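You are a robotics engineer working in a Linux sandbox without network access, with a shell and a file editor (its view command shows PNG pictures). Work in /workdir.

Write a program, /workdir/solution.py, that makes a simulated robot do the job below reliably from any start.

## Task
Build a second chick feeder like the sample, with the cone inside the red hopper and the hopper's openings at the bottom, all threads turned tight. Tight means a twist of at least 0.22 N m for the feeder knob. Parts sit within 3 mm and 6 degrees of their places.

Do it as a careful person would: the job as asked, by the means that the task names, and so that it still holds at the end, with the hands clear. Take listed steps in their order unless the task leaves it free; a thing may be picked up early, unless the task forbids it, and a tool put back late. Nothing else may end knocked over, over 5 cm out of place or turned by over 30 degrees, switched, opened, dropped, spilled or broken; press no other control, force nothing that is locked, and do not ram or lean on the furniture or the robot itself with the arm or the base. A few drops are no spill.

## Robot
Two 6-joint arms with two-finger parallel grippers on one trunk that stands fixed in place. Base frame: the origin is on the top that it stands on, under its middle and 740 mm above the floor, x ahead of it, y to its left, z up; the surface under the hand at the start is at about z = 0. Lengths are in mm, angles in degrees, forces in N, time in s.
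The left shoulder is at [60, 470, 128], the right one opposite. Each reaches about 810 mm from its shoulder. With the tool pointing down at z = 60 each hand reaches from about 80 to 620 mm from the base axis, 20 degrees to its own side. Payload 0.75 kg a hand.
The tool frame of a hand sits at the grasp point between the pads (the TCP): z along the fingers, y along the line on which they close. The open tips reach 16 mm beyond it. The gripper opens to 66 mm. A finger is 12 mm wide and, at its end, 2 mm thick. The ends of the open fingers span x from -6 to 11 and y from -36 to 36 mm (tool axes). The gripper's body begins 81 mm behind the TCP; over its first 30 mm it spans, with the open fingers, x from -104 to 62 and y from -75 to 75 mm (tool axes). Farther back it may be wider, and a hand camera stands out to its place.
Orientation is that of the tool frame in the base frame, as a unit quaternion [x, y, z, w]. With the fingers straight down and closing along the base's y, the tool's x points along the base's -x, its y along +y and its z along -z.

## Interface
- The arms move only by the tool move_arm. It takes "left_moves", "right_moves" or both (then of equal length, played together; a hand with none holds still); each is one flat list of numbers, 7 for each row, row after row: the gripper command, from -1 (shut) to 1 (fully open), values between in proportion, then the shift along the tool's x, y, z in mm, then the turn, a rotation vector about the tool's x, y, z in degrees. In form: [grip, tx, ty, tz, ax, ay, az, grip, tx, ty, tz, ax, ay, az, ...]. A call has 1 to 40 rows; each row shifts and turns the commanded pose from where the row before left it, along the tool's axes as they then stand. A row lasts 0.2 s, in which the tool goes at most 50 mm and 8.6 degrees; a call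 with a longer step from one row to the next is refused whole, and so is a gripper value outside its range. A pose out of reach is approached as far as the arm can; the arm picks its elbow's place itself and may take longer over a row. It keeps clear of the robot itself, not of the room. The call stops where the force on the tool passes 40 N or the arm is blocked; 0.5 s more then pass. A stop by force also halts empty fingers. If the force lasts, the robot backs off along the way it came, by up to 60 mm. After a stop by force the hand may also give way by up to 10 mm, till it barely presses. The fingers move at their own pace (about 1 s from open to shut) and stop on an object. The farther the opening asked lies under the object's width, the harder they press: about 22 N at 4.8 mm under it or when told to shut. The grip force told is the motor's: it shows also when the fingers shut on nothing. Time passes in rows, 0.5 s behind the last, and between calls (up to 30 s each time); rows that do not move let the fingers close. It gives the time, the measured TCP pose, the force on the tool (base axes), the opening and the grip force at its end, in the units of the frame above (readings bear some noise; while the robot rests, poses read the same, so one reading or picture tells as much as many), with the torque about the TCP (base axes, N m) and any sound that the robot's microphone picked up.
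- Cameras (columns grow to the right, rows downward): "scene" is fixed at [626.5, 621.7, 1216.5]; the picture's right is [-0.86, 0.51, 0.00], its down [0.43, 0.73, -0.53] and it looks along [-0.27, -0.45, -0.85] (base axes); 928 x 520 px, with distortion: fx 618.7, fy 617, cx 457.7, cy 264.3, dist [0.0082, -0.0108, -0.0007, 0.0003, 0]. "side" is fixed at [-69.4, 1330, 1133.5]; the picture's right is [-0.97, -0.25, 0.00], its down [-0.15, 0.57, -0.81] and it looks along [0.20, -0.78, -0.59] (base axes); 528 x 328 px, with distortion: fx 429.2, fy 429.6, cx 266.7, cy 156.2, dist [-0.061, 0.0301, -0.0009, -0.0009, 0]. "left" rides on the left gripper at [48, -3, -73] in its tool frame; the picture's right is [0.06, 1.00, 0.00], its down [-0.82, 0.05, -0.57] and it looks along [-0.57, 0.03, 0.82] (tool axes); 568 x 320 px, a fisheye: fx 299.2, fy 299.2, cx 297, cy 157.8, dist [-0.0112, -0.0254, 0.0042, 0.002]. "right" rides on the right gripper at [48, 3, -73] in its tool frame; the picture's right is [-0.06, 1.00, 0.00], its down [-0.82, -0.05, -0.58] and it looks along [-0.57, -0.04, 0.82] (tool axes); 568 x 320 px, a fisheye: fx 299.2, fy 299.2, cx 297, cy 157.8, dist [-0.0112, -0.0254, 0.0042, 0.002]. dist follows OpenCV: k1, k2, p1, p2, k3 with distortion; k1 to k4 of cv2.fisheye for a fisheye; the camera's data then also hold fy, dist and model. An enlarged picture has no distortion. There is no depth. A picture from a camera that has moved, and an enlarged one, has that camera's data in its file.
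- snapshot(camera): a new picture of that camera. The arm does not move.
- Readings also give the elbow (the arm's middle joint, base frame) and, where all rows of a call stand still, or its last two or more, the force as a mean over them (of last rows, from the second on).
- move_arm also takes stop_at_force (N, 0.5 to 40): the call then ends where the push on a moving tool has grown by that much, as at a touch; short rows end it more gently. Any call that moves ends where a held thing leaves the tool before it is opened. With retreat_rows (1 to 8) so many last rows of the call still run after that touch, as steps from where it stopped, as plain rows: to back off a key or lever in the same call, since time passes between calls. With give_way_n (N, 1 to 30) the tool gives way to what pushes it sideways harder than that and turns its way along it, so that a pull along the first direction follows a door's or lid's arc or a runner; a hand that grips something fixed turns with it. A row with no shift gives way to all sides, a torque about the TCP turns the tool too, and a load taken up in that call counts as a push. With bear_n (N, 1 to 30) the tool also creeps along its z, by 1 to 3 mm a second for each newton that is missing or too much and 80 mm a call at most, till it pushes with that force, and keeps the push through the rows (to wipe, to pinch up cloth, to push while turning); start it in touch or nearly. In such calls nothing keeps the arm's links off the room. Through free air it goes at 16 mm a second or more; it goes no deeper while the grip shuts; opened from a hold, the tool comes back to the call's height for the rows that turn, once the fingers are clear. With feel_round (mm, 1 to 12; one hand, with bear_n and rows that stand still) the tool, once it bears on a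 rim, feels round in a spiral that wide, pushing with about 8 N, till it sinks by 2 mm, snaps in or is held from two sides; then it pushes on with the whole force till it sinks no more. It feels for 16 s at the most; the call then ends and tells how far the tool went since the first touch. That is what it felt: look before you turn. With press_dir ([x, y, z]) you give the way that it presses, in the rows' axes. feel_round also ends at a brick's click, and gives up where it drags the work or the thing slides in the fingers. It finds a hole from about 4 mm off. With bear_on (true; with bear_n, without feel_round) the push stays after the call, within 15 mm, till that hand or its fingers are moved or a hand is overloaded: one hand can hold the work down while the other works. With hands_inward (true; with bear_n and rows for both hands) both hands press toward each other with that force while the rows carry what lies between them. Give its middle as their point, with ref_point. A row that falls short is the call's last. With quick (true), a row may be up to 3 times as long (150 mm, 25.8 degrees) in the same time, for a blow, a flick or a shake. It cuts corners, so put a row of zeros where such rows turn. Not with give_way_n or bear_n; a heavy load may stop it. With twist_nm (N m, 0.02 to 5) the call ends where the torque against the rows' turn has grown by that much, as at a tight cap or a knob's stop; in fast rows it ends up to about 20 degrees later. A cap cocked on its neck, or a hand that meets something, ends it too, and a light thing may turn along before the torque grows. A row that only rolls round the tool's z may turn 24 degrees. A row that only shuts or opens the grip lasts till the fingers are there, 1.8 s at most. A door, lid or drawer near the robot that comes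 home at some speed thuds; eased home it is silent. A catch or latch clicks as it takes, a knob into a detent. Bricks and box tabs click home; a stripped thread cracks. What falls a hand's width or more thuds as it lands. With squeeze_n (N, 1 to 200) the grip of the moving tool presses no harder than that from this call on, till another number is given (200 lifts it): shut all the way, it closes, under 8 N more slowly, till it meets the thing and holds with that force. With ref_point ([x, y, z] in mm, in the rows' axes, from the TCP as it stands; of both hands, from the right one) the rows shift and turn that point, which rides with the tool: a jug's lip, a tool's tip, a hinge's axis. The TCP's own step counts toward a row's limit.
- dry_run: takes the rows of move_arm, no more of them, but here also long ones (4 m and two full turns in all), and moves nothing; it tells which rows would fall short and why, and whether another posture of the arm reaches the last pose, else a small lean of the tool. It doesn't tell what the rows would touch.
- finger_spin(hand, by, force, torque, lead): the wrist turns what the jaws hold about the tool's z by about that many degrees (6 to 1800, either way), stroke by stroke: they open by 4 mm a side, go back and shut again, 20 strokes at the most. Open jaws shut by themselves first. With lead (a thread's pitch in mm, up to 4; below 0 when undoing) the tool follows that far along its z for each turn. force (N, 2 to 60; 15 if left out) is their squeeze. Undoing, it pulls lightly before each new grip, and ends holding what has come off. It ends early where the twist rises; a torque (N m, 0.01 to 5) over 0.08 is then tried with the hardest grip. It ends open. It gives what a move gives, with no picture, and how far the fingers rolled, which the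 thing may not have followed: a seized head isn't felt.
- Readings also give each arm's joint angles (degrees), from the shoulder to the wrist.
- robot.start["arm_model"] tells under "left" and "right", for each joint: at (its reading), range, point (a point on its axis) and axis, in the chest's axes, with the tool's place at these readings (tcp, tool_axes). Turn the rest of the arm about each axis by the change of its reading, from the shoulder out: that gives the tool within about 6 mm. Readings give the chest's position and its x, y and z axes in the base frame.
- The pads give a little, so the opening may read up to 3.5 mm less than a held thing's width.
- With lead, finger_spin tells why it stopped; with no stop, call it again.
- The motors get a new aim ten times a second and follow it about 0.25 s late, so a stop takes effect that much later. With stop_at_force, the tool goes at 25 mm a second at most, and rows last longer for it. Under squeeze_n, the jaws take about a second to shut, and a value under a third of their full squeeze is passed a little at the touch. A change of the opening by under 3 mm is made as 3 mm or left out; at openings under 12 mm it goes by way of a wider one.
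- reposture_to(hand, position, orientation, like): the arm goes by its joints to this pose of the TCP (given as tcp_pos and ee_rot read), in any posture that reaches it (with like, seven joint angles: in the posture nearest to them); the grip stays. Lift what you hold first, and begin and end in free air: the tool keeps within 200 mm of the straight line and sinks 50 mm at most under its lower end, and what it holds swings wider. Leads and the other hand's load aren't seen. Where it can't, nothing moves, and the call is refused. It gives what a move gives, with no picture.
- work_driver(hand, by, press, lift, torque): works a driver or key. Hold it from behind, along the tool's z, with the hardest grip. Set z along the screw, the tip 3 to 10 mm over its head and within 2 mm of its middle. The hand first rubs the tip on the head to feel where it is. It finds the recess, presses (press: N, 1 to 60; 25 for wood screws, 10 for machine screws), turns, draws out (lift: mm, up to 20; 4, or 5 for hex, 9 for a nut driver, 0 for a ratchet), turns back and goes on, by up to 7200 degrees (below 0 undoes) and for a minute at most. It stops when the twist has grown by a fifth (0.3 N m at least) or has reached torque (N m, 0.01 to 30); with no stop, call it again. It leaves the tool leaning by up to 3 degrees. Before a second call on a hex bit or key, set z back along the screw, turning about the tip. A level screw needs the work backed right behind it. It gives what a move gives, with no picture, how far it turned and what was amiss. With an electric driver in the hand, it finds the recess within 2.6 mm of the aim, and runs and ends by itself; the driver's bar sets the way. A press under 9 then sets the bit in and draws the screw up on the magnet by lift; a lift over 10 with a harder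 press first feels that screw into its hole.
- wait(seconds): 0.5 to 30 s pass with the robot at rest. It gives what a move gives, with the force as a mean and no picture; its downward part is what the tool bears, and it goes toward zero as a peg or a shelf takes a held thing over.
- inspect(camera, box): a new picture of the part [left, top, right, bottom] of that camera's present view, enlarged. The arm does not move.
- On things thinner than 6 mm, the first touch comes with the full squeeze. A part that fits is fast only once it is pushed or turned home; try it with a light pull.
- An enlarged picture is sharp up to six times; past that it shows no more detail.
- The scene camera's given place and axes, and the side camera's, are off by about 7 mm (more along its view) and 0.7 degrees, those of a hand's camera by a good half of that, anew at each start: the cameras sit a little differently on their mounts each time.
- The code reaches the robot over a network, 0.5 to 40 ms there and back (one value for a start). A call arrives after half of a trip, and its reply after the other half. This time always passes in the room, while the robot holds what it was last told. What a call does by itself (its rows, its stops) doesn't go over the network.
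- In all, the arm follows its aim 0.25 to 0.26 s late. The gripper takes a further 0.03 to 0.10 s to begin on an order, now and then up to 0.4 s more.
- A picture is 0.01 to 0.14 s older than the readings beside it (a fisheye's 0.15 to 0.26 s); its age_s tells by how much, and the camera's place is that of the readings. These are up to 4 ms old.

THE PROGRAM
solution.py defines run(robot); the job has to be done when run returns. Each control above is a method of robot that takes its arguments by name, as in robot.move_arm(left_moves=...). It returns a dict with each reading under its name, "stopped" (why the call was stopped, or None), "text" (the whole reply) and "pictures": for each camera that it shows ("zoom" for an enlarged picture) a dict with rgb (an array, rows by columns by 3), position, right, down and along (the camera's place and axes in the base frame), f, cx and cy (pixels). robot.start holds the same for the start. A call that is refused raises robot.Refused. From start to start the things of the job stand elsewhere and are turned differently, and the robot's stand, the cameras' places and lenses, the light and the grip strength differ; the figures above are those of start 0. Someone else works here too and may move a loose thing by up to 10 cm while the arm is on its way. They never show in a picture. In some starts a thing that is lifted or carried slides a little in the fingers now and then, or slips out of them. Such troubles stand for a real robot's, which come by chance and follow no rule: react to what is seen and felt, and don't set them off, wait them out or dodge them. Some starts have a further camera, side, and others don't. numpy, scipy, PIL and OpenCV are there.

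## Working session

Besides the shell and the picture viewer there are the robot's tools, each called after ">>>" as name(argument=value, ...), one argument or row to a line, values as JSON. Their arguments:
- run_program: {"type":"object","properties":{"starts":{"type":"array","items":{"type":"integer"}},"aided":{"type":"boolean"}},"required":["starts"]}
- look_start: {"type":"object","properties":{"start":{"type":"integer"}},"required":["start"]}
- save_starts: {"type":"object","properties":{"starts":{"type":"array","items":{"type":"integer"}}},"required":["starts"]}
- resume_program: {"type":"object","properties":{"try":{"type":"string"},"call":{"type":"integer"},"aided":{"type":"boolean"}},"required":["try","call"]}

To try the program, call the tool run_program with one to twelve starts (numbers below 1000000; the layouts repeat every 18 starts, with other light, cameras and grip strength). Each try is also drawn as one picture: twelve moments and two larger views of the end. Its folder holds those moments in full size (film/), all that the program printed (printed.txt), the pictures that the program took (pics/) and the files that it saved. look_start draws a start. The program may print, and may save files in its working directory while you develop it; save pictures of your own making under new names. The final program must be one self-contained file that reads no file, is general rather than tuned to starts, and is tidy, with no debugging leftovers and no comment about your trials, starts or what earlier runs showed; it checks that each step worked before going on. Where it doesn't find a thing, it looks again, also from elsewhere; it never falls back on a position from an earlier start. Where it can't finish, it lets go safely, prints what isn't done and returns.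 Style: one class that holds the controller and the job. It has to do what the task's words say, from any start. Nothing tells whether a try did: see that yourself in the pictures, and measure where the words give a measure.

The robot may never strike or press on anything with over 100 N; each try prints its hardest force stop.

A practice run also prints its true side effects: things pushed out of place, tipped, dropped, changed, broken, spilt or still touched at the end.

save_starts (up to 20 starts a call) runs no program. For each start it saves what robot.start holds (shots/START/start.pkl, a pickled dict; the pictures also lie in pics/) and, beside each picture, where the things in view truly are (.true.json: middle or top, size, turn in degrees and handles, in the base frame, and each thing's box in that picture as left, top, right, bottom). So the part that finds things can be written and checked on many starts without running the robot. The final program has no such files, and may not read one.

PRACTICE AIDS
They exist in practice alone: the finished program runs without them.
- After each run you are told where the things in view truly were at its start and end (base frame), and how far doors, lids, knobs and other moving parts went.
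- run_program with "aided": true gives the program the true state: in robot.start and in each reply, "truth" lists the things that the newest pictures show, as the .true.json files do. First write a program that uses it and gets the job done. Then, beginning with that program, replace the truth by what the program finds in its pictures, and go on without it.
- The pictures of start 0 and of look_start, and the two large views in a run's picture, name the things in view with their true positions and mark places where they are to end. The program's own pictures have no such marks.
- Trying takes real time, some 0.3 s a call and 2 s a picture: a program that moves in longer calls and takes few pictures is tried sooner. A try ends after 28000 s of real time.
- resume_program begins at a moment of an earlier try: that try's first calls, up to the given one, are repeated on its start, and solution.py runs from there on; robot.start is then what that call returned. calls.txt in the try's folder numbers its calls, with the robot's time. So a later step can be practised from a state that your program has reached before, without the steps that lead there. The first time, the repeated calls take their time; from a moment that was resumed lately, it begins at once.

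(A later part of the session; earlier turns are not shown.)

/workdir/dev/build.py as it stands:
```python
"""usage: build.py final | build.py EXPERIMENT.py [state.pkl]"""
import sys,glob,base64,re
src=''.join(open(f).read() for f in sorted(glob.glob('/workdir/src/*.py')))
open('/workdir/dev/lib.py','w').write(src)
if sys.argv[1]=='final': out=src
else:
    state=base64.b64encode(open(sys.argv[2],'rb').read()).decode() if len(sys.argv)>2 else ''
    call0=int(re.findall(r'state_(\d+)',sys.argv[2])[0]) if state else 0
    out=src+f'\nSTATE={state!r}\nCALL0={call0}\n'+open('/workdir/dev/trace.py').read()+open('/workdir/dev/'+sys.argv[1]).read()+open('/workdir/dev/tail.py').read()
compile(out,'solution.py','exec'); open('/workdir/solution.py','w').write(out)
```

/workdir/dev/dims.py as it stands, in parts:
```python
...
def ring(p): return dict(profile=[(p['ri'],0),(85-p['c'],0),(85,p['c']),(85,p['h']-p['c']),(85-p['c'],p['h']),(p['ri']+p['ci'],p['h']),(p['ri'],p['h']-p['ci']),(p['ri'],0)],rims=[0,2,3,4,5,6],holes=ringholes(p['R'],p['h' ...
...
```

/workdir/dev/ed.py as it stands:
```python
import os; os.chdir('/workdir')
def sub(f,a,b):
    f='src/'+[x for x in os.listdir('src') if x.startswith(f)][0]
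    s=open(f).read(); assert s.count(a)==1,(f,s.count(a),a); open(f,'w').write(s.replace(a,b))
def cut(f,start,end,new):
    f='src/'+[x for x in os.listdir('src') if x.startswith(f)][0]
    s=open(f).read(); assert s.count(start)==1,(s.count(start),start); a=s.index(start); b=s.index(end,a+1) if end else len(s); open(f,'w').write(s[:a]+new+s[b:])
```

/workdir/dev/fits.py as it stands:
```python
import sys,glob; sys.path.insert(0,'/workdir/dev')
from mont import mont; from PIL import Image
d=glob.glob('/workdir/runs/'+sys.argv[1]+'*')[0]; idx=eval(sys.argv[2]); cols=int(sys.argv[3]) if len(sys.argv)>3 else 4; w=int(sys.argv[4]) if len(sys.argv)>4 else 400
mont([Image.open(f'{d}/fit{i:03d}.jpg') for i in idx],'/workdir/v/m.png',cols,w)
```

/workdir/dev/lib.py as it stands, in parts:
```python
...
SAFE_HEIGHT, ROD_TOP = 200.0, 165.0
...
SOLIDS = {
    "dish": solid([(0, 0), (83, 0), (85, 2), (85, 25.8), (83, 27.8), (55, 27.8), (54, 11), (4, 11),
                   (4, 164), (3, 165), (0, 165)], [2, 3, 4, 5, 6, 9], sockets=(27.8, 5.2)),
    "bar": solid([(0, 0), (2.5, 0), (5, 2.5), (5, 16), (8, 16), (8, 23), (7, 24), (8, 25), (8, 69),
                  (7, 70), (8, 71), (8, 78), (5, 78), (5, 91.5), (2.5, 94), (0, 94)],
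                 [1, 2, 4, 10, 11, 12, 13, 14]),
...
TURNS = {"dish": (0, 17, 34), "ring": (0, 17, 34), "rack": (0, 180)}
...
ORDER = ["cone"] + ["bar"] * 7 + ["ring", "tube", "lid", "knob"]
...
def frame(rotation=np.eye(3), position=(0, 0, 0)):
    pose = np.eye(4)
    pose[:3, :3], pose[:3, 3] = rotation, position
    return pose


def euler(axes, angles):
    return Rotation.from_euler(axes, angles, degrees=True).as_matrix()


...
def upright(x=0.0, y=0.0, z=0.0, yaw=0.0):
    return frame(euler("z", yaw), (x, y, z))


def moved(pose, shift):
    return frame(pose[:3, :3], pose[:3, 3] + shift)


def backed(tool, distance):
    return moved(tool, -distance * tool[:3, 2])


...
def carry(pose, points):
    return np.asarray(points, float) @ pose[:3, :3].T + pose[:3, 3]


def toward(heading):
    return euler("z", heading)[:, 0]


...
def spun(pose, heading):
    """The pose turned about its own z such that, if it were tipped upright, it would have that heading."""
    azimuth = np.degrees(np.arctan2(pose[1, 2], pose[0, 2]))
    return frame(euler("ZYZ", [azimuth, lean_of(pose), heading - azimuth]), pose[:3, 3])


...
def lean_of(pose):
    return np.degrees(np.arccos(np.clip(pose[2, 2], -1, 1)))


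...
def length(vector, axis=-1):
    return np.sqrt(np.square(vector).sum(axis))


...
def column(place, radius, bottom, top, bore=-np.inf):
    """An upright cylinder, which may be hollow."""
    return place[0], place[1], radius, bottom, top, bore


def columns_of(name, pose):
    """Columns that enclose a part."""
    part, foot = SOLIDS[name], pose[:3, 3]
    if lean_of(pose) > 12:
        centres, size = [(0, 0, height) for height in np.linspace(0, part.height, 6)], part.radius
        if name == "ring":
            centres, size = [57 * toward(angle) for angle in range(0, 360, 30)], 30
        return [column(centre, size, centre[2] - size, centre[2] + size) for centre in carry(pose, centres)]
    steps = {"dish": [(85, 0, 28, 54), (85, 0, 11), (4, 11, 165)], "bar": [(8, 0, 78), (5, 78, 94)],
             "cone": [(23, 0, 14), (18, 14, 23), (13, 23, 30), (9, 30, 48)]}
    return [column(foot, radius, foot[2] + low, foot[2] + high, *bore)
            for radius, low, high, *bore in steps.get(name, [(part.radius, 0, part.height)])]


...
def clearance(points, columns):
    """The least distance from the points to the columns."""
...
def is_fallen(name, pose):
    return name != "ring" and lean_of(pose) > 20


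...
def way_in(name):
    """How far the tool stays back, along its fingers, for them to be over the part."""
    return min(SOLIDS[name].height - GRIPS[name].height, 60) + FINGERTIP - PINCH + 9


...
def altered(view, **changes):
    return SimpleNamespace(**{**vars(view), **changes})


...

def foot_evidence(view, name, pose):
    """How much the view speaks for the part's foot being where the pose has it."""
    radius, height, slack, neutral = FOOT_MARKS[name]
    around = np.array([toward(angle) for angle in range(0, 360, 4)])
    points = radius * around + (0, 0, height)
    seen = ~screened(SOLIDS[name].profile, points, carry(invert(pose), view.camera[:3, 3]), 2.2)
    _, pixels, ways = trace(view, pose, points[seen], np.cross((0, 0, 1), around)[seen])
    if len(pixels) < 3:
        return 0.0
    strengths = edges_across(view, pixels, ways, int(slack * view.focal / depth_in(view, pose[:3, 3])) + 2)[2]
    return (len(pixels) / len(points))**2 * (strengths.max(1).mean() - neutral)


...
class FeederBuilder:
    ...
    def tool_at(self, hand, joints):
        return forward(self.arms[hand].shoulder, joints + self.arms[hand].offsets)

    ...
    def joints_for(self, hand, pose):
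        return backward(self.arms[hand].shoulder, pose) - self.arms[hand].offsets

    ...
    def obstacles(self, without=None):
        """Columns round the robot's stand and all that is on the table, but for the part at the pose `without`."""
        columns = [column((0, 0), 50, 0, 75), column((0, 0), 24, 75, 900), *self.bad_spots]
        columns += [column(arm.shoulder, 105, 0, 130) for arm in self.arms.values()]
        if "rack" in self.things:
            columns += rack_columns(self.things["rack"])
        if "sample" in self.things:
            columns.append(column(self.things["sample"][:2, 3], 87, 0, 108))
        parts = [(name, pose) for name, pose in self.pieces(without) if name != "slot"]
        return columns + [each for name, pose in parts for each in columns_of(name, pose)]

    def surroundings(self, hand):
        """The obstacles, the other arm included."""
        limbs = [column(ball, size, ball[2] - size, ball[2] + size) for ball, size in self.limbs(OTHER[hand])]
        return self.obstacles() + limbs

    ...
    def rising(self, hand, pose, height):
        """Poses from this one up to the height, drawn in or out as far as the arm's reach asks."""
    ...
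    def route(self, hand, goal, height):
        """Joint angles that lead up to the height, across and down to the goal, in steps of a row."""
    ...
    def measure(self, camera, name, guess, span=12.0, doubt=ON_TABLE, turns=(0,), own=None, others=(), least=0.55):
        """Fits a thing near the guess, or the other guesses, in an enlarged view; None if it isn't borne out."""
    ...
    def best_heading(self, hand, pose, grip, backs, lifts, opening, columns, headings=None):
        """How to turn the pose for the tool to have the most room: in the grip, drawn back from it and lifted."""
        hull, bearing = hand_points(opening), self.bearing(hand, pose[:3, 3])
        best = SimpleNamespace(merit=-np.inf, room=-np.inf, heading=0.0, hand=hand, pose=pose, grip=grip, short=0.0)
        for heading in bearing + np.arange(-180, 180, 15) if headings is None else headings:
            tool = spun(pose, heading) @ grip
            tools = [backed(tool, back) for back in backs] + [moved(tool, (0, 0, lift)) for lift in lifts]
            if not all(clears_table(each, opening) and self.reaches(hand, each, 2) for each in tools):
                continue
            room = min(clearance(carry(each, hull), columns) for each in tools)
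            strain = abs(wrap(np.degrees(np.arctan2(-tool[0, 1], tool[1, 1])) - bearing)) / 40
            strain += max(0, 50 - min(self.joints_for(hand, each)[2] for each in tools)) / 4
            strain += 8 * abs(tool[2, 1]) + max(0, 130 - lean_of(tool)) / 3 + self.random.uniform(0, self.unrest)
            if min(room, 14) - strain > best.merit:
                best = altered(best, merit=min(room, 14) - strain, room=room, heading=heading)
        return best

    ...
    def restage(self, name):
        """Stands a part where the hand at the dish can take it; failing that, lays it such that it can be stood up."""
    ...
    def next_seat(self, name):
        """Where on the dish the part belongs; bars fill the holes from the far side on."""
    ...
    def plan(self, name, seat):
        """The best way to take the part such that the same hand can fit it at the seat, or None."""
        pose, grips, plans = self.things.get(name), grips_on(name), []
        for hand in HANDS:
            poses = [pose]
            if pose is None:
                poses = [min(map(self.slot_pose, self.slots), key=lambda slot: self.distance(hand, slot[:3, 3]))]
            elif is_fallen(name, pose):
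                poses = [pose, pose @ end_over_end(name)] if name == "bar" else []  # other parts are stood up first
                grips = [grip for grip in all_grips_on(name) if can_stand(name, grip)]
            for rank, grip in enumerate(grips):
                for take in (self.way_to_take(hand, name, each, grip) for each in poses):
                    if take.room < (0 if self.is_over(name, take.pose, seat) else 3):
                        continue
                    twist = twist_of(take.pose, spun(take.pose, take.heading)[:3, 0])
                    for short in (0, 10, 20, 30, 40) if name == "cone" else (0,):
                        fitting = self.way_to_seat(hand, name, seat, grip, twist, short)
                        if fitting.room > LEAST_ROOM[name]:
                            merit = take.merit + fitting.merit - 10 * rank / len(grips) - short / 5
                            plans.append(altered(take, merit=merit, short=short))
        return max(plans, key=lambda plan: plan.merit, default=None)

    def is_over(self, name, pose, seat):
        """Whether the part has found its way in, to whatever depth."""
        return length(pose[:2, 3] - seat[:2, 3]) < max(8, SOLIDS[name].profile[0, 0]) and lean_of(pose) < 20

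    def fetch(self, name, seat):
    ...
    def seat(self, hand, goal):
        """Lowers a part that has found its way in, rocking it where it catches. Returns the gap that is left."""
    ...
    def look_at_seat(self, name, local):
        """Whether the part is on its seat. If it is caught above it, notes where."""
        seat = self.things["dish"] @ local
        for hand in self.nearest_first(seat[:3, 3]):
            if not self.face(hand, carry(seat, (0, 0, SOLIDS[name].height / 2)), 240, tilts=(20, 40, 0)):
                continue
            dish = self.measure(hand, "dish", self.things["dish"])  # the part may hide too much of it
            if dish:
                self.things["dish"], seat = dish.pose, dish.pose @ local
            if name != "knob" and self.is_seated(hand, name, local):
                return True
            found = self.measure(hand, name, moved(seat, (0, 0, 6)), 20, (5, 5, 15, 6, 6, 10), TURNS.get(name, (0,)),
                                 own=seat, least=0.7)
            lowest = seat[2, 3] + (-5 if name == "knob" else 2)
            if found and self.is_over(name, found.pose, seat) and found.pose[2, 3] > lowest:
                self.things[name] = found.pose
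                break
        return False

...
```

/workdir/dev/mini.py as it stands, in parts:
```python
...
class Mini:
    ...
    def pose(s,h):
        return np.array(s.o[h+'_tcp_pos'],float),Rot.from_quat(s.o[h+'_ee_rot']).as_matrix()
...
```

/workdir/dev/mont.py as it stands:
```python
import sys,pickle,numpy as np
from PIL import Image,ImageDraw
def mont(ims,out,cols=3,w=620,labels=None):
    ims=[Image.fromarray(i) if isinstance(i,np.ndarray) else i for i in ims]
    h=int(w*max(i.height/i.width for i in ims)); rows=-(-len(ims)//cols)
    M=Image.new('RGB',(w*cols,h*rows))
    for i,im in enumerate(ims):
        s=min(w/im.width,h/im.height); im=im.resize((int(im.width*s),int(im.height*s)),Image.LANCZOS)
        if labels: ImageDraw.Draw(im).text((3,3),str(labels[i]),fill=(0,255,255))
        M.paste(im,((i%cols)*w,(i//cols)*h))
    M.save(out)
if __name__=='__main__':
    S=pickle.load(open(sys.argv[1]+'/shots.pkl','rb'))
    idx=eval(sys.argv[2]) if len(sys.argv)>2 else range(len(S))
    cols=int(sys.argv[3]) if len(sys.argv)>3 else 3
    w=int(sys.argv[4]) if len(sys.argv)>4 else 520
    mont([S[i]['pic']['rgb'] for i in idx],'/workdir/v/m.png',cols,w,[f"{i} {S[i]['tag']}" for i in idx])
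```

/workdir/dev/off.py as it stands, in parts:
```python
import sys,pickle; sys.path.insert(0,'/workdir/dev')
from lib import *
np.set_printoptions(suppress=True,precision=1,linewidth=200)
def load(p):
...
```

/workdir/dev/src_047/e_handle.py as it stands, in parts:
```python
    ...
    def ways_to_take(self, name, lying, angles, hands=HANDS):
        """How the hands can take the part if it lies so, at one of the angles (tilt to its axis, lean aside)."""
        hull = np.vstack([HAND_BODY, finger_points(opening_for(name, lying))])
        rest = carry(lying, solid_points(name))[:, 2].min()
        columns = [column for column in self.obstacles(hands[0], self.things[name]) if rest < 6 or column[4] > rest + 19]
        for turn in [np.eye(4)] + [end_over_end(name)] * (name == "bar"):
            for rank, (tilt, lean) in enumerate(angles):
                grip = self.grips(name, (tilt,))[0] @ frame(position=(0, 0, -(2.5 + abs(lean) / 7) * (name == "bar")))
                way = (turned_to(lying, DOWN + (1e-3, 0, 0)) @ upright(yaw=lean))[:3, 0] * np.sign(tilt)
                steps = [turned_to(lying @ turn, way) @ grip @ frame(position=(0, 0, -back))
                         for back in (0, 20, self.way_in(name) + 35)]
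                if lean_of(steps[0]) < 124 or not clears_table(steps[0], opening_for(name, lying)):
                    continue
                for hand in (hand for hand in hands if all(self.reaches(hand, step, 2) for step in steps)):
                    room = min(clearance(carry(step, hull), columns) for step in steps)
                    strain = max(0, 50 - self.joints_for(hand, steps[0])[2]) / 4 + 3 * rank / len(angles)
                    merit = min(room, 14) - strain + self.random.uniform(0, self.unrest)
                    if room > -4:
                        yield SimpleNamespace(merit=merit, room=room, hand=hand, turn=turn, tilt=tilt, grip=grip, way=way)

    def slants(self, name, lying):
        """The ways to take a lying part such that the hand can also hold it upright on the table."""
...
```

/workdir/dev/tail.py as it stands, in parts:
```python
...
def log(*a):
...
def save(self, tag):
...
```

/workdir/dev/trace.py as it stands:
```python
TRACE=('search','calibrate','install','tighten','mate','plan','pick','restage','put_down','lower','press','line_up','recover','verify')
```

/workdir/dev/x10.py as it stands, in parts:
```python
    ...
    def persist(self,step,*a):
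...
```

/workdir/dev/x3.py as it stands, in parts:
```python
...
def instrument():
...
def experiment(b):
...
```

```bash
cd /workdir; grep -n "DROP tube" runs/050_start15/log.txt; awk '/DROP tube/{f=1} f' runs/050_start15/log.txt | cut -c1-170 | head -60; python3 - <<'E'
from PIL import Image
im=Image.open('/workdir/runs/050_start15/film.png'); print(im.size)
E
```

```text
462:   DROP tube [242.7  43.7 206.1] yaw -62.5 lean 0.4
   DROP tube [242.7  43.7 206.1] yaw -62.5 lean 0.4
   TEXT 668 heard: thud
   RAISED mate the tube isn't between the fingers any more
   RAISED install the tube isn't between the fingers any more
[669 t1177] install tube [ 0.  0. 10.]
[672 t1181] find tube [ 0.  0. 10.]
[672 t1181] look_at_seat tube [ 0.  0. 10.]
   fit181 bar+cone+dish+ring 0.67 n854 [348.7  79.2   1. ] yaw 164.0 lean 0.4 d [-0.2  0.2  0.7]
[675 t1186] is_seated left tube [ 0.  0. 10.]
   fit182 tube 0.15 n170 [349.3  79.2  14.1] yaw 164.0 lean 0.6 d [-0.2  0.   2.6]
   -> is_seated False
   fit183 tube 0.23 n155 [352.2  81.   22.1] yaw 85.9 lean 0.4 d [2.8 2.5 4.6]
   fit184 bar+cone+dish+ring 0.71 n825 [349.   79.1   0.8] yaw 164.0 lean 0.6 d [ 0.7  0.3 -0.2]
[681 t1197] is_seated right tube [ 0.  0. 10.]
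   fit185 tube 0.14 n173 [349.1  78.2  15.1] yaw 164.0 lean 0.7 d [-0.2 -0.3  3.8]
   -> is_seated False
   fit186 tube 0.20 n156 [350.5  83.1  21. ] yaw 164.6 lean 6.7 d [ 4.3 -2.4  3.2]
   -> look_at_seat False
[686 t1208] find_fallen left  tube
   anyhow187 tube 7s [135.  72.  32.] [160. 108.  68.]
   fit188 tube 0.87 n204 [76.4 49.  30.3] yaw -156.6 lean 92.8 d [-0.2 -1.9 -4.3]
   fit189 tube 0.41 n205 [160.6  97.4   1.7] yaw 94.2 lean 12.2 d [-0.7  2.5 -5. ]
   -> find_fallen 0.87 [76.4 49.  30.3] yaw -156.6 lean 92.8
[688 t1208] confirm left tube 
   -> confirm 0.87 [76.4 49.  30.3] yaw -156.6 lean 92.8
   reversed? True -0.014 0.017 [76.4 49.  30.3] yaw -156.6 lean 92.8
   -> find False
[688 t1208] plan tube [349.  79.  11.]
[688 t1208] restage tube
[688 t1208] pick tube 
    take left [193.5  92.2  24.1] yaw 23.4 lean 87.2 tilt -62 h 62 w 56.0 room 6.15 merit -2.75
[689 t1218] sidestep left
   RAISED pick the left hand has no free way
   RAISED restage the left hand has no free way
   RAISED install the left hand has no free way
[690 t1224] install tube [ 0.  0. 10.]
[690 t1224] plan tube [349.  79.  11.]
[690 t1224] restage tube
[690 t1224] pick tube 
    take left [193.5  92.2  24.1] yaw 23.4 lean 87.2 tilt -62 h 62 w 56.0 room 6.15 merit -2.75
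[691 t1226] sidestep left
   RAISED pick the left hand has no free way
   RAISED restage the left hand has no free way
   RAISED install the left hand has no free way
[691 t1226] install tube [ 0.  0. 10.]
[691 t1226] plan tube [349.  79.  11.]
[691 t1226] restage tube
[691 t1226] pick tube 
    take left [193.5  92.2  24.1] yaw 23.4 lean 87.2 tilt -62 h 62 w 56.0 room 6.15 merit -6.44
[692 t1230] sidestep left
   RAISED pick the left hand has no free way
   RAISED restage the left hand has no free way
   RAISED install the left hand has no free way
[692 t1230] install tube [ 0.  0. 10.]
[692 t1230] plan tube [349.  79.  11.]
[692 t1230] restage tube
[692 t1230] pick tube 
    take left [193.5  92.2  24.1] yaw 23.4 lean 87.2 tilt -62 h 62 w 56.0 room 6.15 merit -5.78
[693 t1233] sidestep left
   RAISED pick the left hand has no free way
(1280, 1000)
```

```bash
cd /workdir; for s in 5 14; do awk '/DROP tube/{f=1} f' runs/050_start$s/log.txt | cut -c1-150 | head -24; done
```

```text
   DROP tube [319.8  57.  184.8] yaw -59.3 lean 0.3
   RAISED mate the tube isn't between the fingers any more
   RAISED install the tube isn't between the fingers any more
[561 t866] install tube [ 0.  0. 10.]
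[564 t870] find tube [ 0.  0. 10.]
[564 t870] look_at_seat tube [ 0.  0. 10.]
   fit121 bar+cone+dish+ring 0.54 n882 [306.6  48.4   1.7] yaw 123.0 lean 1.1 d [-0.2 -0.6  1.1]
[567 t876] is_seated left tube [ 0.  0. 10.]
   fit122 tube 0.07 n168 [307.6  49.7  12.1] yaw 123.4 lean 0.2 d [0.1 0.1 1. ]
   -> is_seated False
   fit123 tube 0.13 n152 [308.9  51.5  17.7] yaw 124.2 lean 1.9 d [3.3 1.6 0.5]
   fit124 bar+cone+dish+ring 0.48 n833 [307.2  48.2   1.7] yaw 124.2 lean 1.0 d [ 0.2 -0.8  1.1]
[573 t887] is_seated right tube [ 0.  0. 10.]
   fit125 tube 0.21 n155 [309.3  51.8   0. ] yaw 123.5 lean 3.4 d [  0.1  -1.1 -11.3]
   -> is_seated False
   fit126 tube 0.26 n132 [304.6  55.6  -1.8] yaw 123.8 lean 7.3 d [ -1.2  -1.6 -19.4]
   -> look_at_seat False
[578 t898] find_fallen left  tube
   anyhow127 tube 3s
   anyhow128 tube 7s
   anyhow129 tube 7s
   anyhow130 tube 4s
[584 t930] find_fallen right  tube
   anyhow131 tube 3s
   DROP tube [219.5   7.7 189.5] yaw -71.5 lean 0.7
   RAISED mate the tube isn't between the fingers any more
   RAISED install the tube isn't between the fingers any more
[605 t966] install tube [ 0.  0. 10.]
[608 t970] find tube [ 0.  0. 10.]
[608 t970] look_at_seat tube [ 0.  0. 10.]
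   fit124 bar+cone+dish+ring 0.59 n861 [214.5   7.1   1.1] yaw 137.3 lean 0.8 d [ 0.9 -0.5  0.7]
[611 t975] is_seated left tube [ 0.  0. 10.]
   fit125 tube 0.16 n156 [214.2   6.3   3.6] yaw 137.4 lean 3.0 d [ 1.1  1.  -8.1]
   -> is_seated False
   fit126 tube 0.24 n136 [215.9   3.3   2.6] yaw 137.7 lean 7.0 d [  2.7   3.  -15.4]
   fit127 bar+cone+dish+ring 0.58 n867 [213.9   7.    0.6] yaw 137.6 lean 0.9 d [-0.5  0.1 -0.5]
[617 t987] is_seated right tube [ 0.  0. 10.]
   fit128 tube 0.12 n151 [214.2   7.5  -4.5] yaw 137.6 lean 0.5 d [ -0.   -0.3 -15.6]
   -> is_seated False
   fit129 tube 0.15 n130 [216.5  10.6   0.8] yaw 137.8 lean 5.6 d [ -1.   -2.5 -16.6]
   -> look_at_seat False
[622 t1000] find_fallen left  tube
   anyhow130 tube 3s
   anyhow131 tube 7s [186.   1. 153.]
   fit132 tube 0.73 n220 [132.5 -33.6 161.6] yaw -63.3 lean 89.5 d [ 3.4 -7.9  8.9]
[627 t1023] find_fallen right  tube
   anyhow133 tube 4s
   anyhow134 tube 7s [197.  36. 155.]
```

```bash
cd /workdir; python3 dev/fits.py 050_start5 "[121,124]" 2 450; cp v/m.png v/a.png; python3 dev/fits.py 050_start14 "[124,127]" 2 450; cp v/m.png v/b.png; python3 - <<'E'
from PIL import Image
a,b=[Image.open(f'/workdir/v/{n}.png') for n in 'ab']
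im=Image.new('RGB',(a.width,a.height+b.height)); im.paste(a,(0,0)); im.paste(b,(0,a.height)); im.save('/workdir/v/m.png')
E
```

```text
(no output)
```

View /workdir/v/m.png

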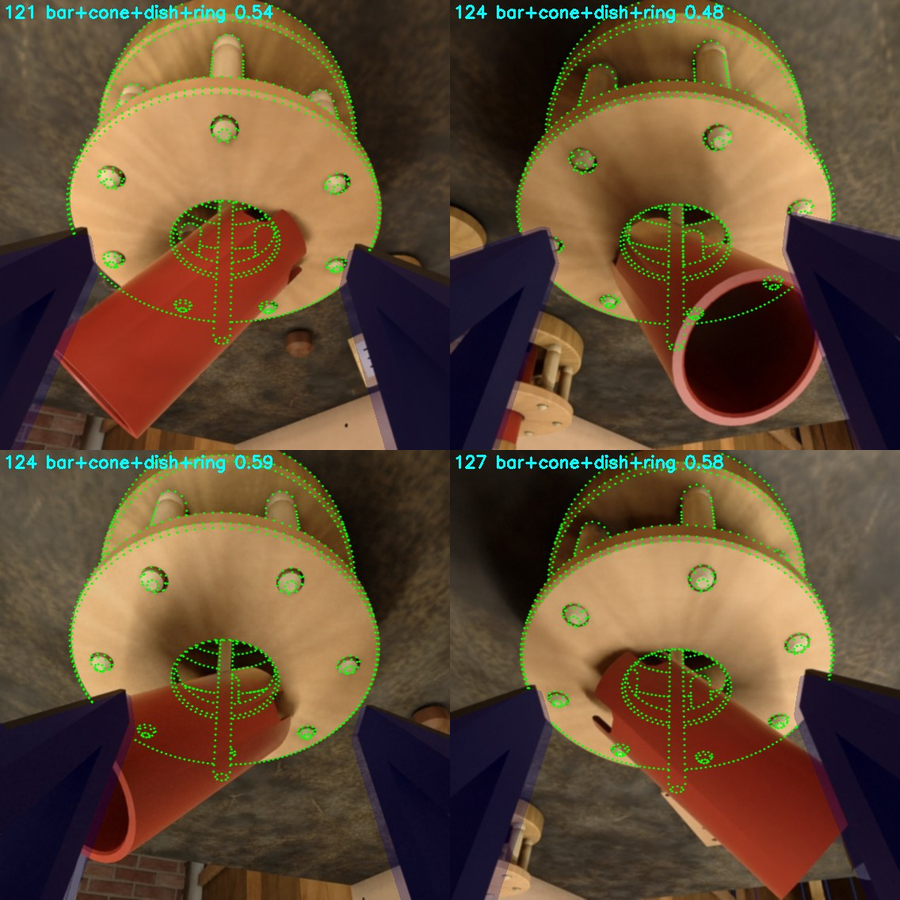

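```bash
cd /workdir; cat > /tmp/t/q2.py <<'E'
import sys; sys.path.insert(0,'/workdir/dev')
from off import *
b=load('/workdir/runs/050_start15/state_690.pkl') 
class Stop(Exception): pass
def pick(name,take,lift=32):
    goal=backed(spun(take.pose,take.heading)@take.grip,way_in(name)+35)
    print('goal',goal[:3,3],goal[:3,2],goal[:3,0],b.joints_for('left',goal))
    hull,cols=b.hull('left'),b.surroundings('left')
    for j in b.route('left',goal,260):
        T=b.tool_at('left',j); c=[clearance(carry(T,hull),[k]) for k in cols]; i=int(np.argmin(c))
        print(T[:3,3],j,round(c[i]),np.array(cols[i][:5]))
    raise Stop
b.pick=pick
try: b.restage('tube')
except Stop: pass
E
python3 /tmp/t/q2.py | tail -22;  python3 /tmp/t/q2.py | head -1
```

```text
[260.3 262.3 276. ] [-50.1  79.6  73.2   6.5 117.  -47.1] 173 [349.9  79.1  85.   90.8 102.5]
[250. 251. 272.] [-53.5  78.6  73.1   7.1 117.5 -51. ] 167 [349.9  79.1  85.   90.8 102.5]
[238.9 240.3 267.9] [-56.9  77.6  73.1   7.8 117.9 -54.9] 162 [349.9  79.1  85.   90.8 102.5]
[227.2 230.1 263.8] [-60.3  76.6  73.1   8.5 118.3 -58.8] 158 [349.9  79.1  85.   90.8 102.5]
[214.8 220.5 259.8] [-63.7  75.6  73.1   9.1 118.7 -62.7] 155 [349.9  79.1  85.   90.8 102.5]
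[201.9 211.6 255.7] [-67.1  74.6  73.1   9.8 119.1 -66.6] 154 [349.9  79.1  85.   90.8 102.5]
[188.4 203.4 251.6] [-70.5  73.6  73.1  10.5 119.5 -70.5] 142 [  0   0  24  75 900]
[174.4 195.9 247.6] [-73.9  72.6  73.1  11.1 119.9 -74.4] 119 [  0   0  24  75 900]
[159.9 189.2 243.5] [-77.3  71.6  73.1  11.8 120.3 -78.3] 95 [  0   0  24  75 900]
[145.  183.3 239.5] [-80.7  70.7  73.1  12.5 120.7 -82.2] 71 [  0   0  24  75 900]
[129.7 178.1 234.6] [-84.1  69.6  73.3  13.1 120.9 -86.2] 47 [  0   0  24  75 900]
[114.  173.8 230.9] [-87.5  68.6  73.2  13.8 121.3 -90.1] 23 [  0   0  24  75 900]
[ 98.1 170.4 227.3] [-90.9  67.6  73.2  14.4 121.8 -94. ] -1 [  0   0  24  75 900]
[101.2 145.6 207.3] [-90.4  62.4  69.5  14.5 120.1 -94. ] -7 [  0   0  24  75 900]
[101.2 145.6 187.3] [-90.4  61.8  72.4  14.  116.7 -95. ] -7 [  0   0  24  75 900]
[110.   76.2 167.3] [-89.3  46.6  52.   15.5 121.4 -92.2] 0 [  0   0  24  75 900]
[112.5  56.3 147.3] [-89.   41.2  46.5  15.7 121.5 -91.8] 8 [  0   0  24  75 900]
[114.4  41.4 127.3] [-88.8  36.8  42.4  15.8 121.1 -91.7] 8 [  0   0  24  75 900]
[116.3  26.6 107.3] [-88.6  31.9  37.2  15.9 121.4 -91.4] 15 [  0   0  24  75 900]
[116.3  26.4  95.3] [-88.6  31.5  38.7  15.6 119.5 -92.1] 15 [  0   0  24  75 900]
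[116.3  26.5  89.7] [-88.6  31.3  39.4  15.5 118.6 -92.4] 15 [  0   0  24  75 900]
[116.3  26.6  87.3] [-88.6  31.2  39.7  15.4 118.3 -92.5] 15 [  0   0  24  75 900]
goal [116.3  26.6  87.3] [ 0.2  0.6 -0.8] [-0.9 -0.1 -0.4] [-88.6  31.2  39.7  15.4 118.3 -92.5]
```

```bash
cd /workdir/dev; cat > e24.py <<'E'
from ed import *
sub('a_', '''def columns_of(name, pose):''', '''MAST = [column((0, 0), 50, 0, 75), column((0, 0), 24, 75, 900)]


def columns_of(name, pose):''')
sub('c_', '''        columns = [column((0, 0), 50, 0, 75), column((0, 0), 24, 75, 900), *self.bad_spots]
        columns += [column(arm.shoulder, 105, 0, 130) for arm in self.arms.values()]
''', '''        columns = MAST + self.bad_spots + [column(arm.shoulder, 105, 0, 130) for arm in self.arms.values()]
''')
sub('e_', '''            if min(room, 14) - strain > best.merit:
                best = altered(best, merit=min(room, 14) - strain, room=room, heading=heading)
''', '''            merit = min(room, 14) - strain
            if merit > best.merit and all(clearance(carry(each, hull), MAST) > 3
                                          for each in self.rising(hand, backed(tool, backs[-1]), SAFE_HEIGHT + 30)):
                best = altered(best, merit=merit, room=room, heading=heading)
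''')
sub('b_', '''def foot_evidence(view''', '''def caught_poses(name):
    """The ways in which a part may be caught over its seat; the tube leans on the rod, its foot in the ring."""
    if name != "tube":
        return [upright(z=6)]
    return [frame(euler("ZY", [yaw, 25]), (0, 0, 82) - 11 * toward(yaw)) for yaw in range(0, 360, 30)]


def foot_evidence(view''')
sub('z_', '''            found = self.measure(hand, name, moved(seat, (0, 0, 6)), 20, (5, 5, 15, 6, 6, 10), TURNS.get(name, (0,)),
                                 own=seat, least=0.7)
''', '''            guess, *others = [seat @ pose for pose in caught_poses(name)]
            found = self.measure(hand, name, guess, 20, (5, 5, 15, 6, 6, 10), TURNS.get(name, (0,)), seat, others, 0.7)
''')
sub('z_', '''        return length(pose[:2, 3] - seat[:2, 3]) < max(8, SOLIDS[name].profile[0, 0]) and lean_of(pose) < 20
''', '''        return (length(pose[:2, 3] - seat[:2, 3]) < max(8, SOLIDS[name].profile[0, 0])
                and lean_of(pose) < (40 if name == "tube" else 20))
''')
sub('z_', '''            elif is_fallen(name, pose):
''', '''            elif is_fallen(name, pose) and not self.is_over(name, pose, seat):
''')
sub('b_', '''    return [frame(euler("ZY", [yaw, 25]), (0, 0, 82) - 11 * toward(yaw)) for yaw in range(0, 360, 30)]
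''', '''    leaning = [frame(euler("ZY", [yaw, 25]), (0, 0, 82) - 11 * toward(yaw)) for yaw in range(0, 360, 30)]
    return [upright(z=z) for z in (70, 38, 6)] + leaning
''')
E
python3 e24.py; cd ..; python3 - <<'E'
s=open('/workdir/dev/x3.py').read().split('def experiment')[0]
open('/workdir/dev/x10.py','w').write(s+'''def experiment(b):
    instrument()
    name=ORDER[len(b.fitted)]
    log('result',b.persist(b.install,name,b.next_seat(name)))
''')
E
ls runs/050_start5/state_56* runs/050_start14/state_60* runs/050_start15/state_6[6-8]*; python3 dev/build.py x10.py runs/050_start5/state_564.pkl
```

```text
runs/050_start14/state_605.pkl
runs/050_start14/state_608.pkl
runs/050_start15/state_66.pkl
runs/050_start15/state_666.pkl
runs/050_start15/state_669.pkl
runs/050_start15/state_672.pkl
runs/050_start15/state_688.pkl
runs/050_start5/state_561.pkl
runs/050_start5/state_564.pkl
```

>>> resume_program(
  try="050_start5",
  call=564,
  aided=true,
)

```text
start 5: the program ran to its end; ended at 943 s after 52 calls; force stops 0; side effects: none; picture: runs/051_start5/film.png
truly, at the start (base frame, mm): feeder dish middle [297.0, 47.0, 83.0], turned -32.0 degrees; guard bar middle [313.0, 375.0, 51.0], turned -90.0 degrees; guard bar middle [313.0, 325.0, 51.0], turned -90.0 degrees; guard bar middle [313.0, 275.0, 51.0], turned -90.0 degrees; guard bar middle [313.0, 225.0, 51.0], turned -90.0 degrees; guard bar middle [257.0, 350.0, 51.0], turned -90.0 degrees; guard bar middle [257.0, 300.0, 51.0], turned -90.0 degrees; guard bar middle [257.0, 250.0, 51.0], turned -90.0 degrees; spreader cone middle [449.0, 214.0, 24.0], turned -46.0 degrees; guard ring middle [330.0, -215.0, 6.0], turned 112.0 degrees; hopper tube middle [401.0, 344.0, 63.0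], turned -109.0 degrees; hopper lid middle [510.0, 17.0, 12.0], turned 36.0 degrees; feeder knob middle [521.0, -134.0, 16.0], turned -129.0 degrees; sample sign middle [610.0, -40.0, 30.0], turned -94.0 degrees; sample feeder middle [620.0, 190.0, 91.0], turned -80.0 degrees
truly, at the end (base frame, mm): feeder dish middle [299.0, 44.0, 83.0], turned -32.0 degrees; guard bar middle [250.0, -4.0, 59.0], turned -136.0 degrees; guard bar middle [364.0, 68.0, 59.0], turned -36.0 degrees; guard bar middle [321.0, 110.0, 59.0], turned -119.0 degrees; guard bar middle [262.0, 103.0, 59.0], turned 13.0 degrees; guard bar middle [307.0, -24.0, 59.0], turned -77.0 degrees; guard bar middle [358.0, 8.0, 59.0], turned -106.0 degrees; guard bar middle [230.0, 52.0, 59.0], turned -80.0 degrees; spreader cone middle [299.0, 44.0, 34.0], turned -175.0 degrees; guard ring middle [300.0, 45.0, 96.0], turned 174.0 degrees; hopper tube middle [301.0, 44.0, 73.0], turned -90.0 degrees; hopper lid middle [510.0, 17.0, 12.0], turned 36.0 degrees; feeder knob middle [521.0, -134.0, 16.0], turned -129.0 degrees; sample sign middle [610.0, -40.0, 30.0], turned -94.0 degrees; sample feeder middle [620.0, 190.0, 91.0], turned -80.0 degrees
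```

```bash
cd /workdir; cut -c1-150 runs/051_start5/log.txt | head -40; python3 dev/build.py x10.py runs/050_start14/state_608.pkl
```

```text
[0 t870] install tube [ 0.  0. 10.]
[0 t870] find tube [ 0.  0. 10.]
[0 t870] look_at_seat tube [ 0.  0. 10.]
   fit1 bar+cone+dish+ring 0.50 n877 [306.7  48.4   1.3] yaw 123.0 lean 1.0 d [-0.1 -0.8  0.6]
[3 t876] is_seated left tube [ 0.  0. 10.]
   fit2 tube 0.08 n169 [307.8  49.8  12.5] yaw 123.4 lean 0.3 d [ 0.1 -0.   1.4]
   -> is_seated False
   fit3 tube 0.78 n181 [327.5  64.1  98.1] yaw -145.1 lean 39.6 d [-11.7  -9.3   2.7]
   -> look_at_seat False
   -> find False
[5 t876] plan tube [308.  50.  11.]
   -> left tilt 30.0 aside 0.0 short 0 merit 12.75 head -116.62
[5 t876] pick tube  27.86
    take left [327.5  64.1  98.1] yaw -145.1 lean 39.6 tilt 30 h 108 w 56 room 41.14 merit 12.75
   fit4 tube 0.87 n207 [328.1  61.4  96.5] yaw -147.0 lean 38.6 d [-0.7  0.5 -1. ]
   fit5 tube 0.90 n209 [328.6  61.7  96.8] yaw -146.3 lean 38.6 d [0.6 0.3 0.4]
[11 t887] advance left [269.  26. 190.]  8 
    -> 0.2 tool [268.7  27.  189.8] F [ 0.2 -1.1  1.4] w 65.5
    -> tool [269.4  27.3 215.8] F [-0.5  0.  -2.8] w 54.8 part [329.2  62.7 123.6] yaw -111.2 lean 38.8
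[22 t902] mate left [ 0.  0. 10.]
   fit6 tube 0.94 n228 [ 55.9  -0.5 101.3] yaw -178.8 lean 149.2 d [ 0.3 -0.1  0.1]
   fit7 bar+cone+dish+ring 0.82 n363 [308.5  49.8   0.4] yaw 123.5 lean 0.3 d [ 0.5 -0.  -0.3]
[28 t916] advance left [306.  53. 219.] 
    -> -2.2 tool [306.6  53.3 216.9] F [ 1.  -0.3 -0.1] w 54.8 part [308.2  50.2 101.2] yaw -59.4 lean 0.3
[32 t920] advance left [306.  53. 212.] 
    -> 0.3 tool [306.3  53.7 212.4] F [0.4 0.  0.2] w 54.8 part [307.9  50.6  96.7] yaw -59.4 lean 0.3
[34 t922] seat left [306.  53. 127.]
[34 t922] advance left [306.  53. 127.]  10
    -> -0.1 tool [307.6  51.1 126.4] F [-1.9  1.3  7.6] w 54.8 part [309.9  46.7  10.8] yaw -59.2 lean 0.6
    -> -0.1 tool [307.6  51.1 126.4] F [-1.9  1.3  7.6] w 54.8 part [309.9  46.7  10.8] yaw -59.2 lean 0.6
[51 t943] is_seated left tube [ 0.  0. 10.]
   fit8 tube 0.92 n153 [309.3  48.5  10.7] yaw 123.5 lean 0.2 d [ 1.1 -1.3 -0.1]
result True
left offsets [ 1.02 -0.03 -0.07 -0.24  0.09 -2.7 ] mount [-0.68  5.41  2.61]
right offsets [ 0.65 -0.45 -0.48 -0.98 -2.72 -1.13] mount [-2.8   3.08 -4.04]
dish [308.5  49.8   0.4] yaw 123.5 lean 0.3
rack [290.  303.2  -0.7] yaw 0.6 lean 0.3
lid [517.6  23.2  -1.6] yaw 141.4 lean 0.2
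knob [ 529.4 -127.9   -1.1] yaw 131.9 lean 0.1
sample [624.2 197.4  -1.8] yaw 151.3 lean 0.2
```

>>> resume_program(
  try="050_start14",
  call=608,
  aided=true,
)

```text
start 14: the program ran to its end; ended at 2023 s after 379 calls; force stops 0; side effects: none; picture: runs/052_start14/film.png
truly, at the start (base frame, mm): feeder dish middle [217.0, 8.0, 83.0], turned -17.0 degrees; guard bar middle [313.0, 425.0, 51.0], turned -90.0 degrees; guard bar middle [313.0, 375.0, 51.0], turned -90.0 degrees; guard bar middle [313.0, 325.0, 51.0], turned -90.0 degrees; guard bar middle [313.0, 275.0, 51.0], turned -90.0 degrees; guard bar middle [257.0, 400.0, 51.0], turned -90.0 degrees; guard bar middle [257.0, 350.0, 51.0], turned -90.0 degrees; guard bar middle [257.0, 300.0, 51.0], turned -90.0 degrees; spreader cone middle [427.0, 229.0, 24.0], turned -145.0 degrees; guard ring middle [466.0, -274.0, 6.0], turned 72.0 degrees; hopper tube middle [436.0, 404.0, 63.0], turned 108.0 degrees; hopper lid middle [227.0, -180.0, 12.0], turned 116.0 degrees; feeder knob middle [456.0, -46.0, 16.0], turned -166.0 degrees; sample feeder middle [620.0, 240.0, 91.0], turned -80.0 degrees; sample sign middle [610.0, 10.0, 30.0], turned -94.0 degrees
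truly, at the end (base frame, mm): feeder dish middle [220.0, 7.0, 83.0], turned -17.0 degrees; guard bar middle [285.0, -14.0, 59.0], turned -85.0 degrees; guard bar middle [277.0, 45.0, 59.0], turned -146.0 degrees; guard bar middle [169.0, 54.0, 59.0], turned -106.0 degrees; guard bar middle [225.0, 76.0, 59.0], turned -116.0 degrees; guard bar middle [244.0, -58.0, 59.0], turned -126.0 degrees; guard bar middle [185.0, -53.0, 59.0], turned -120.0 degrees; guard bar middle [152.0, -3.0, 59.0], turned -68.0 degrees; spreader cone middle [220.0, 7.0, 34.0], turned 22.0 degrees; guard ring middle [220.0, 7.0, 96.0], turned 137.0 degrees; hopper tube middle [220.0, 5.0, 73.0], turned 96.0 degrees; hopper lid middle [227.0, -180.0, 12.0], turned 116.0 degrees; feeder knob middle [456.0, -46.0, 16.0], turned -166.0 degrees; sample sign middle [610.0, 10.0, 30.0], turned -94.0 degrees
Setback: the tube can't be found.
```

```bash
cd /workdir; cut -c1-150 runs/052_start14/log.txt | head -16; echo ...; grep -n "RAISED" runs/052_start14/log.txt; cut -c1-150 runs/052_start14/log.txt | tail -48 | head -32
```

```text
[0 t970] install tube [ 0.  0. 10.]
[0 t970] find tube [ 0.  0. 10.]
[0 t970] look_at_seat tube [ 0.  0. 10.]
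   fit1 bar+cone+dish+ring 0.59 n863 [214.3   7.1   1.2] yaw 137.3 lean 0.7 d [ 0.7 -0.5  0.8]
[3 t975] is_seated left tube [ 0.  0. 10.]
   fit2 tube 0.16 n153 [215.2   6.7  -0.5] yaw 137.4 lean 1.4 d [ -0.3   0.5 -12.2]
   -> is_seated False
   fit3 tube 0.56 n95 [204.3  17.2  75.7] yaw -17.8 lean 24.5 d [ 10.4  -4.6 -11.6]
   fit4 bar+cone+dish+ring 0.59 n867 [213.7   7.3   0.7] yaw 137.6 lean 1.0 d [-0.5  0.4 -0.5]
[9 t990] is_seated right tube [ 0.  0. 10.]
   fit5 tube 0.11 n151 [214.3   7.8  -4.3] yaw 137.5 lean 0.4 d [  0.1  -0.3 -15.5]
   -> is_seated False
   fit6 tube 0.40 n110 [208.    2.9  97. ] yaw -10.2 lean 24.9 d [18.6 -6.9 10.1]
   -> look_at_seat False
[14 t1004] find_fallen left  tube
   anyhow7 tube 4s
...
144:   RAISED find the tube can't be found
145:   RAISED install the tube can't be found
[300 t1892] plan tube [214.   7.  11.]
[300 t1892] restage tube
[300 t1892] pick tube 
    take left [236.5  -7.  106. ] yaw 173.1 lean 43.3 tilt -35 h 108 w 56 room 47.68 merit 11.72
   fit207 tube 0.99 n225 [237.3  -5.7 105.9] yaw 170.2 lean 43.2 d [0.9 1.3 0. ]
   fit208 tube 0.98 n229 [237.2  -5.6 105.8] yaw 172.4 lean 43.2 d [-0.1 -0.  -0.1]
[307 t1922] advance left [167.  22. 193.]  8 
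    -> -0.1 tool [167.7  21.4 193.4] F [ 0.8 -3.7  1.3] w 65.9
    -> tool [166.8  21.9 221.3] F [-0.7  5.2 -2.8] w 54.2 part [236.2  -4.7 133.4] yaw -26.1 lean 42.8
[317 t1935] put_down left [353. 104.   0.]
   fit209 tube 0.95 n188 [-61.7   0.3  97.4] yaw -179.1 lean 145.3 d [-0.2 -0.4  0.2]
[320 t1945] advance left [356. 107. 115.] 
    -> -0.0 tool [357.  105.3 115.2] F [1.8 1.3 9.6] w 54.2 part [353.7 101.6  -0. ] yaw 39.2 lean 0.2
[329 t1955] plan tube [214.   7.  11.]
   -> left tilt 15.0 aside 0.0 short 0 merit 17.96 head -51.34
[329 t1955] pick tube  32
    take left [352.7 103.9   0. ] yaw 38.7 lean 0.0 tilt 15 h 108 w 56 room 42.22 merit 17.96
   fit210 tube 0.91 n208 [353.9 101.9   0.1] yaw 38.5 lean 0.2 d [ 1.4 -2.   0.1]
   reversed? False 0.000 0.000 [353.9 101.9   0.1] yaw 38.5 lean 0.2
   fit211 tube 0.92 n212 [353.6 102.2   0.3] yaw 38.5 lean 0.2 d [-0.3  0.2  0.1]
   reversed? False 0.000 -0.000 [353.6 102.2   0.3] yaw 38.5 lean 0.2
[335 t1967] advance left [353. 104. 117.]  8 
    -> -0.3 tool [351.8 104.2 116.4] F [-1.4  2.6  0. ] w 65.9
    -> tool [353.9 100.7 151.5] F [ 1.2 -1.  -3.2] w 54.2 part [355.9  99.   35.8] yaw -51.2 lean 0.5
[343 t1979] mate left [ 0.  0. 10.]
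   fit212 tube 0.93 n206 [ 25.4   0.3 113.3] yaw -179.4 lean 166.1 d [-0.8 -0.5  0.5]
   fit213 bar+cone+dish+ring 0.85 n423 [214.1   6.7   0. ] yaw 86.1 lean 0.6 d [-0.3 -0.4 -0.5]
[349 t1992] advance left [213.   9. 219.] 
    -> -0.8 tool [212.8  10.  218.4] F [ 1.  -4.8  1.1] w 54.2 part [214.3   7.9 102.3] yaw -72.0 lean 0.4
[353 t1996] advance left [213.   9. 212.] 
    -> -0.6 tool [212.4   9.6 211.5] F [ 0.6 -4.1 -0.7] w 54.2 part [213.9   7.2  95.4] yaw -72.0 lean 0.4
[356 t1998] seat left [213.   9. 127.]
```

```bash
cd /workdir/dev; cat > e25.py <<'E'
from ed import *
sub('z_', '''        return (length(pose[:2, 3] - seat[:2, 3]) < max(8, SOLIDS[name].profile[0, 0])
                and lean_of(pose) < (40 if name == "tube" else 20))
''', '''        return length(pose[:2, 3] - seat[:2, 3]) < max(8, SOLIDS[name].profile[0, 0]) and lean_of(pose) < 20
''')
sub('z_', '''            elif is_fallen(name, pose) and not self.is_over(name, pose, seat):
''', '''            elif is_fallen(name, pose):
''')
sub('z_', '''            if found and self.is_over(name, found.pose, seat) and found.pose[2, 3] > lowest:
''', '''            if found and found.pose[2, 3] > lowest and (name == "tube" or self.is_over(name, found.pose, seat)):
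''')
sub('b_', '''[yaw, 25]), (0, 0, 82) - 11 * toward(yaw)) for yaw in range(0, 360, 30)]''', '''[yaw, 40]), (0, 0, 90) - 23 * toward(yaw)) for yaw in range(0, 360, 20)]''')
sub('b_', '''for z in (70, 38, 6)]''', '''for z in (78, 42, 6)]''')
E
python3 e25.py; cd ..; python3 dev/build.py x10.py runs/050_start14/state_608.pkl
```

```text
(no output)
```

>>> resume_program(
  try="050_start14",
  call=608,
  aided=true,
)

```text
start 14: the program ran to its end; ended at 1090 s after 86 calls; force stops 0; side effects: none; picture: runs/053_start14/film.png
truly, at the start (base frame, mm): feeder dish middle [217.0, 8.0, 83.0], turned -17.0 degrees; guard bar middle [313.0, 425.0, 51.0], turned -90.0 degrees; guard bar middle [313.0, 375.0, 51.0], turned -90.0 degrees; guard bar middle [313.0, 325.0, 51.0], turned -90.0 degrees; guard bar middle [313.0, 275.0, 51.0], turned -90.0 degrees; guard bar middle [257.0, 400.0, 51.0], turned -90.0 degrees; guard bar middle [257.0, 350.0, 51.0], turned -90.0 degrees; guard bar middle [257.0, 300.0, 51.0], turned -90.0 degrees; spreader cone middle [427.0, 229.0, 24.0], turned -145.0 degrees; guard ring middle [466.0, -274.0, 6.0], turned 72.0 degrees; hopper tube middle [436.0, 404.0, 63.0], turned 108.0 degrees; hopper lid middle [227.0, -180.0, 12.0], turned 116.0 degrees; feeder knob middle [456.0, -46.0, 16.0], turned -166.0 degrees; sample feeder middle [620.0, 240.0, 91.0], turned -80.0 degrees; sample sign middle [610.0, 10.0, 30.0], turned -94.0 degrees
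truly, at the end (base frame, mm): feeder dish middle [220.0, 7.0, 83.0], turned -17.0 degrees; guard bar middle [285.0, -14.0, 59.0], turned -85.0 degrees; guard bar middle [277.0, 45.0, 59.0], turned -146.0 degrees; guard bar middle [170.0, 54.0, 59.0], turned -106.0 degrees; guard bar middle [225.0, 76.0, 59.0], turned -116.0 degrees; guard bar middle [245.0, -58.0, 59.0], turned -126.0 degrees; guard bar middle [185.0, -53.0, 59.0], turned -120.0 degrees; guard bar middle [152.0, -3.0, 59.0], turned -68.0 degrees; spreader cone middle [221.0, 7.0, 34.0], turned 22.0 degrees; guard ring middle [220.0, 7.0, 96.0], turned 137.0 degrees; hopper tube middle [221.0, 6.0, 73.0], turned 97.0 degrees; hopper lid middle [227.0, -180.0, 12.0], turned 116.0 degrees; feeder knob middle [456.0, -46.0, 16.0], turned -166.0 degrees; sample sign middle [610.0, 10.0, 30.0], turned -94.0 degrees
```

```bash
cd /workdir; python3 dev/build.py final; (python3 dev/mc.py 300 18 md > /tmp/t/m1.txt &  python3 dev/mc.py 318 18 md > /tmp/t/m2.txt; wait); cat /tmp/t/m1.txt /tmp/t/m2.txt | awk '{print $2}' | sort | uniq -c; grep -h "FAIL\|meh" /tmp/t/m1.txt /tmp/t/m2.txt | cut -c1-420; python3 dev/build.py x10.py runs/050_start15/state_672.pkl
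```

```text
      2 FAIL
      3 meh
     31 ok
304 FAIL 16s ['Setback: no hand can get at the bar.', 'Not done. Still to fit: bar, ring, tube, lid, knob.'] ['dropped bar@7 [211.7  76.3   8. ] lean 90 axis [-0.8  0.5]'] dish [164.7  -5.3]
311 meh 26s ["Setback: the left hand can't fit the bar as it holds it.", 'The feeder is built and its knob is tight.'] ['moved dish@1 [298.7  49.9]->[352.4  -0.7]', 'put bar [254.8 354.1]', 'put dish [323.6  54.4]', 'dropped tube@9 [473.6 136.5  28. ] lean 90 axis [-0.9  0.5]', 'put tube [440. 193.]', 'dropped knob@11 [225.1   3.2  18.2] lean 125 axis [ 0.  -0.8]', 'put knob [166.   -2.3]', 'put knob [139.4  24.7]'] 
321 meh 21s ["Setback: the left hand can't fit the knob as it holds it.", 'Setback: no hand can fit the knob.', 'The feeder is built and its knob is tight.'] ['dropped cone@0 [371.2 339.2  24. ] lean 0 axis [0. 0.]', 'dropped bar@4 [350.6 337.8   8. ] lean 90 axis [ 0.2 -1. ]', 'moved dish@11 [342.3  80.7]->[424.2  52.1]', 'put knob [187.9  24.7]', 'put knob [265.5  54.4]', 'put dish [381.8  94. ]', 'put knob [236.4 
327 FAIL 22s ['Setback: no hand can get at the bar.', 'Not done. Still to fit: bar, ring, tube, lid, knob.'] ['put dish [217.  -14.8]', 'moved dish@2 [217.  -14.8]->[274.8   0.5]', 'put dish [217.  -14.8]', 'dropped bar@7 [213.6  87.    8. ] lean 90 axis [-0.9  0.3]'] dish [217.  -14.8]
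331 meh 25s ["Setback: the left hand can't fit the tube as it holds it.", 'The feeder is built and its knob is tight.'] ['put dish [333.3  64.3]', 'dropped cone@0 [228.  108.8  24. ] lean 0 axis [0. 0.]', 'dropped bar@1 [200.7 240.9   8. ] lean 90 axis [-0.5  0.9]', 'moved dish@9 [333.3  64.3]->[333.2 -14.1]', 'put tube [158.8 -14.8]', 'put knob [ 410.9 -163.3]'] dish [333.2 -14.1]
```

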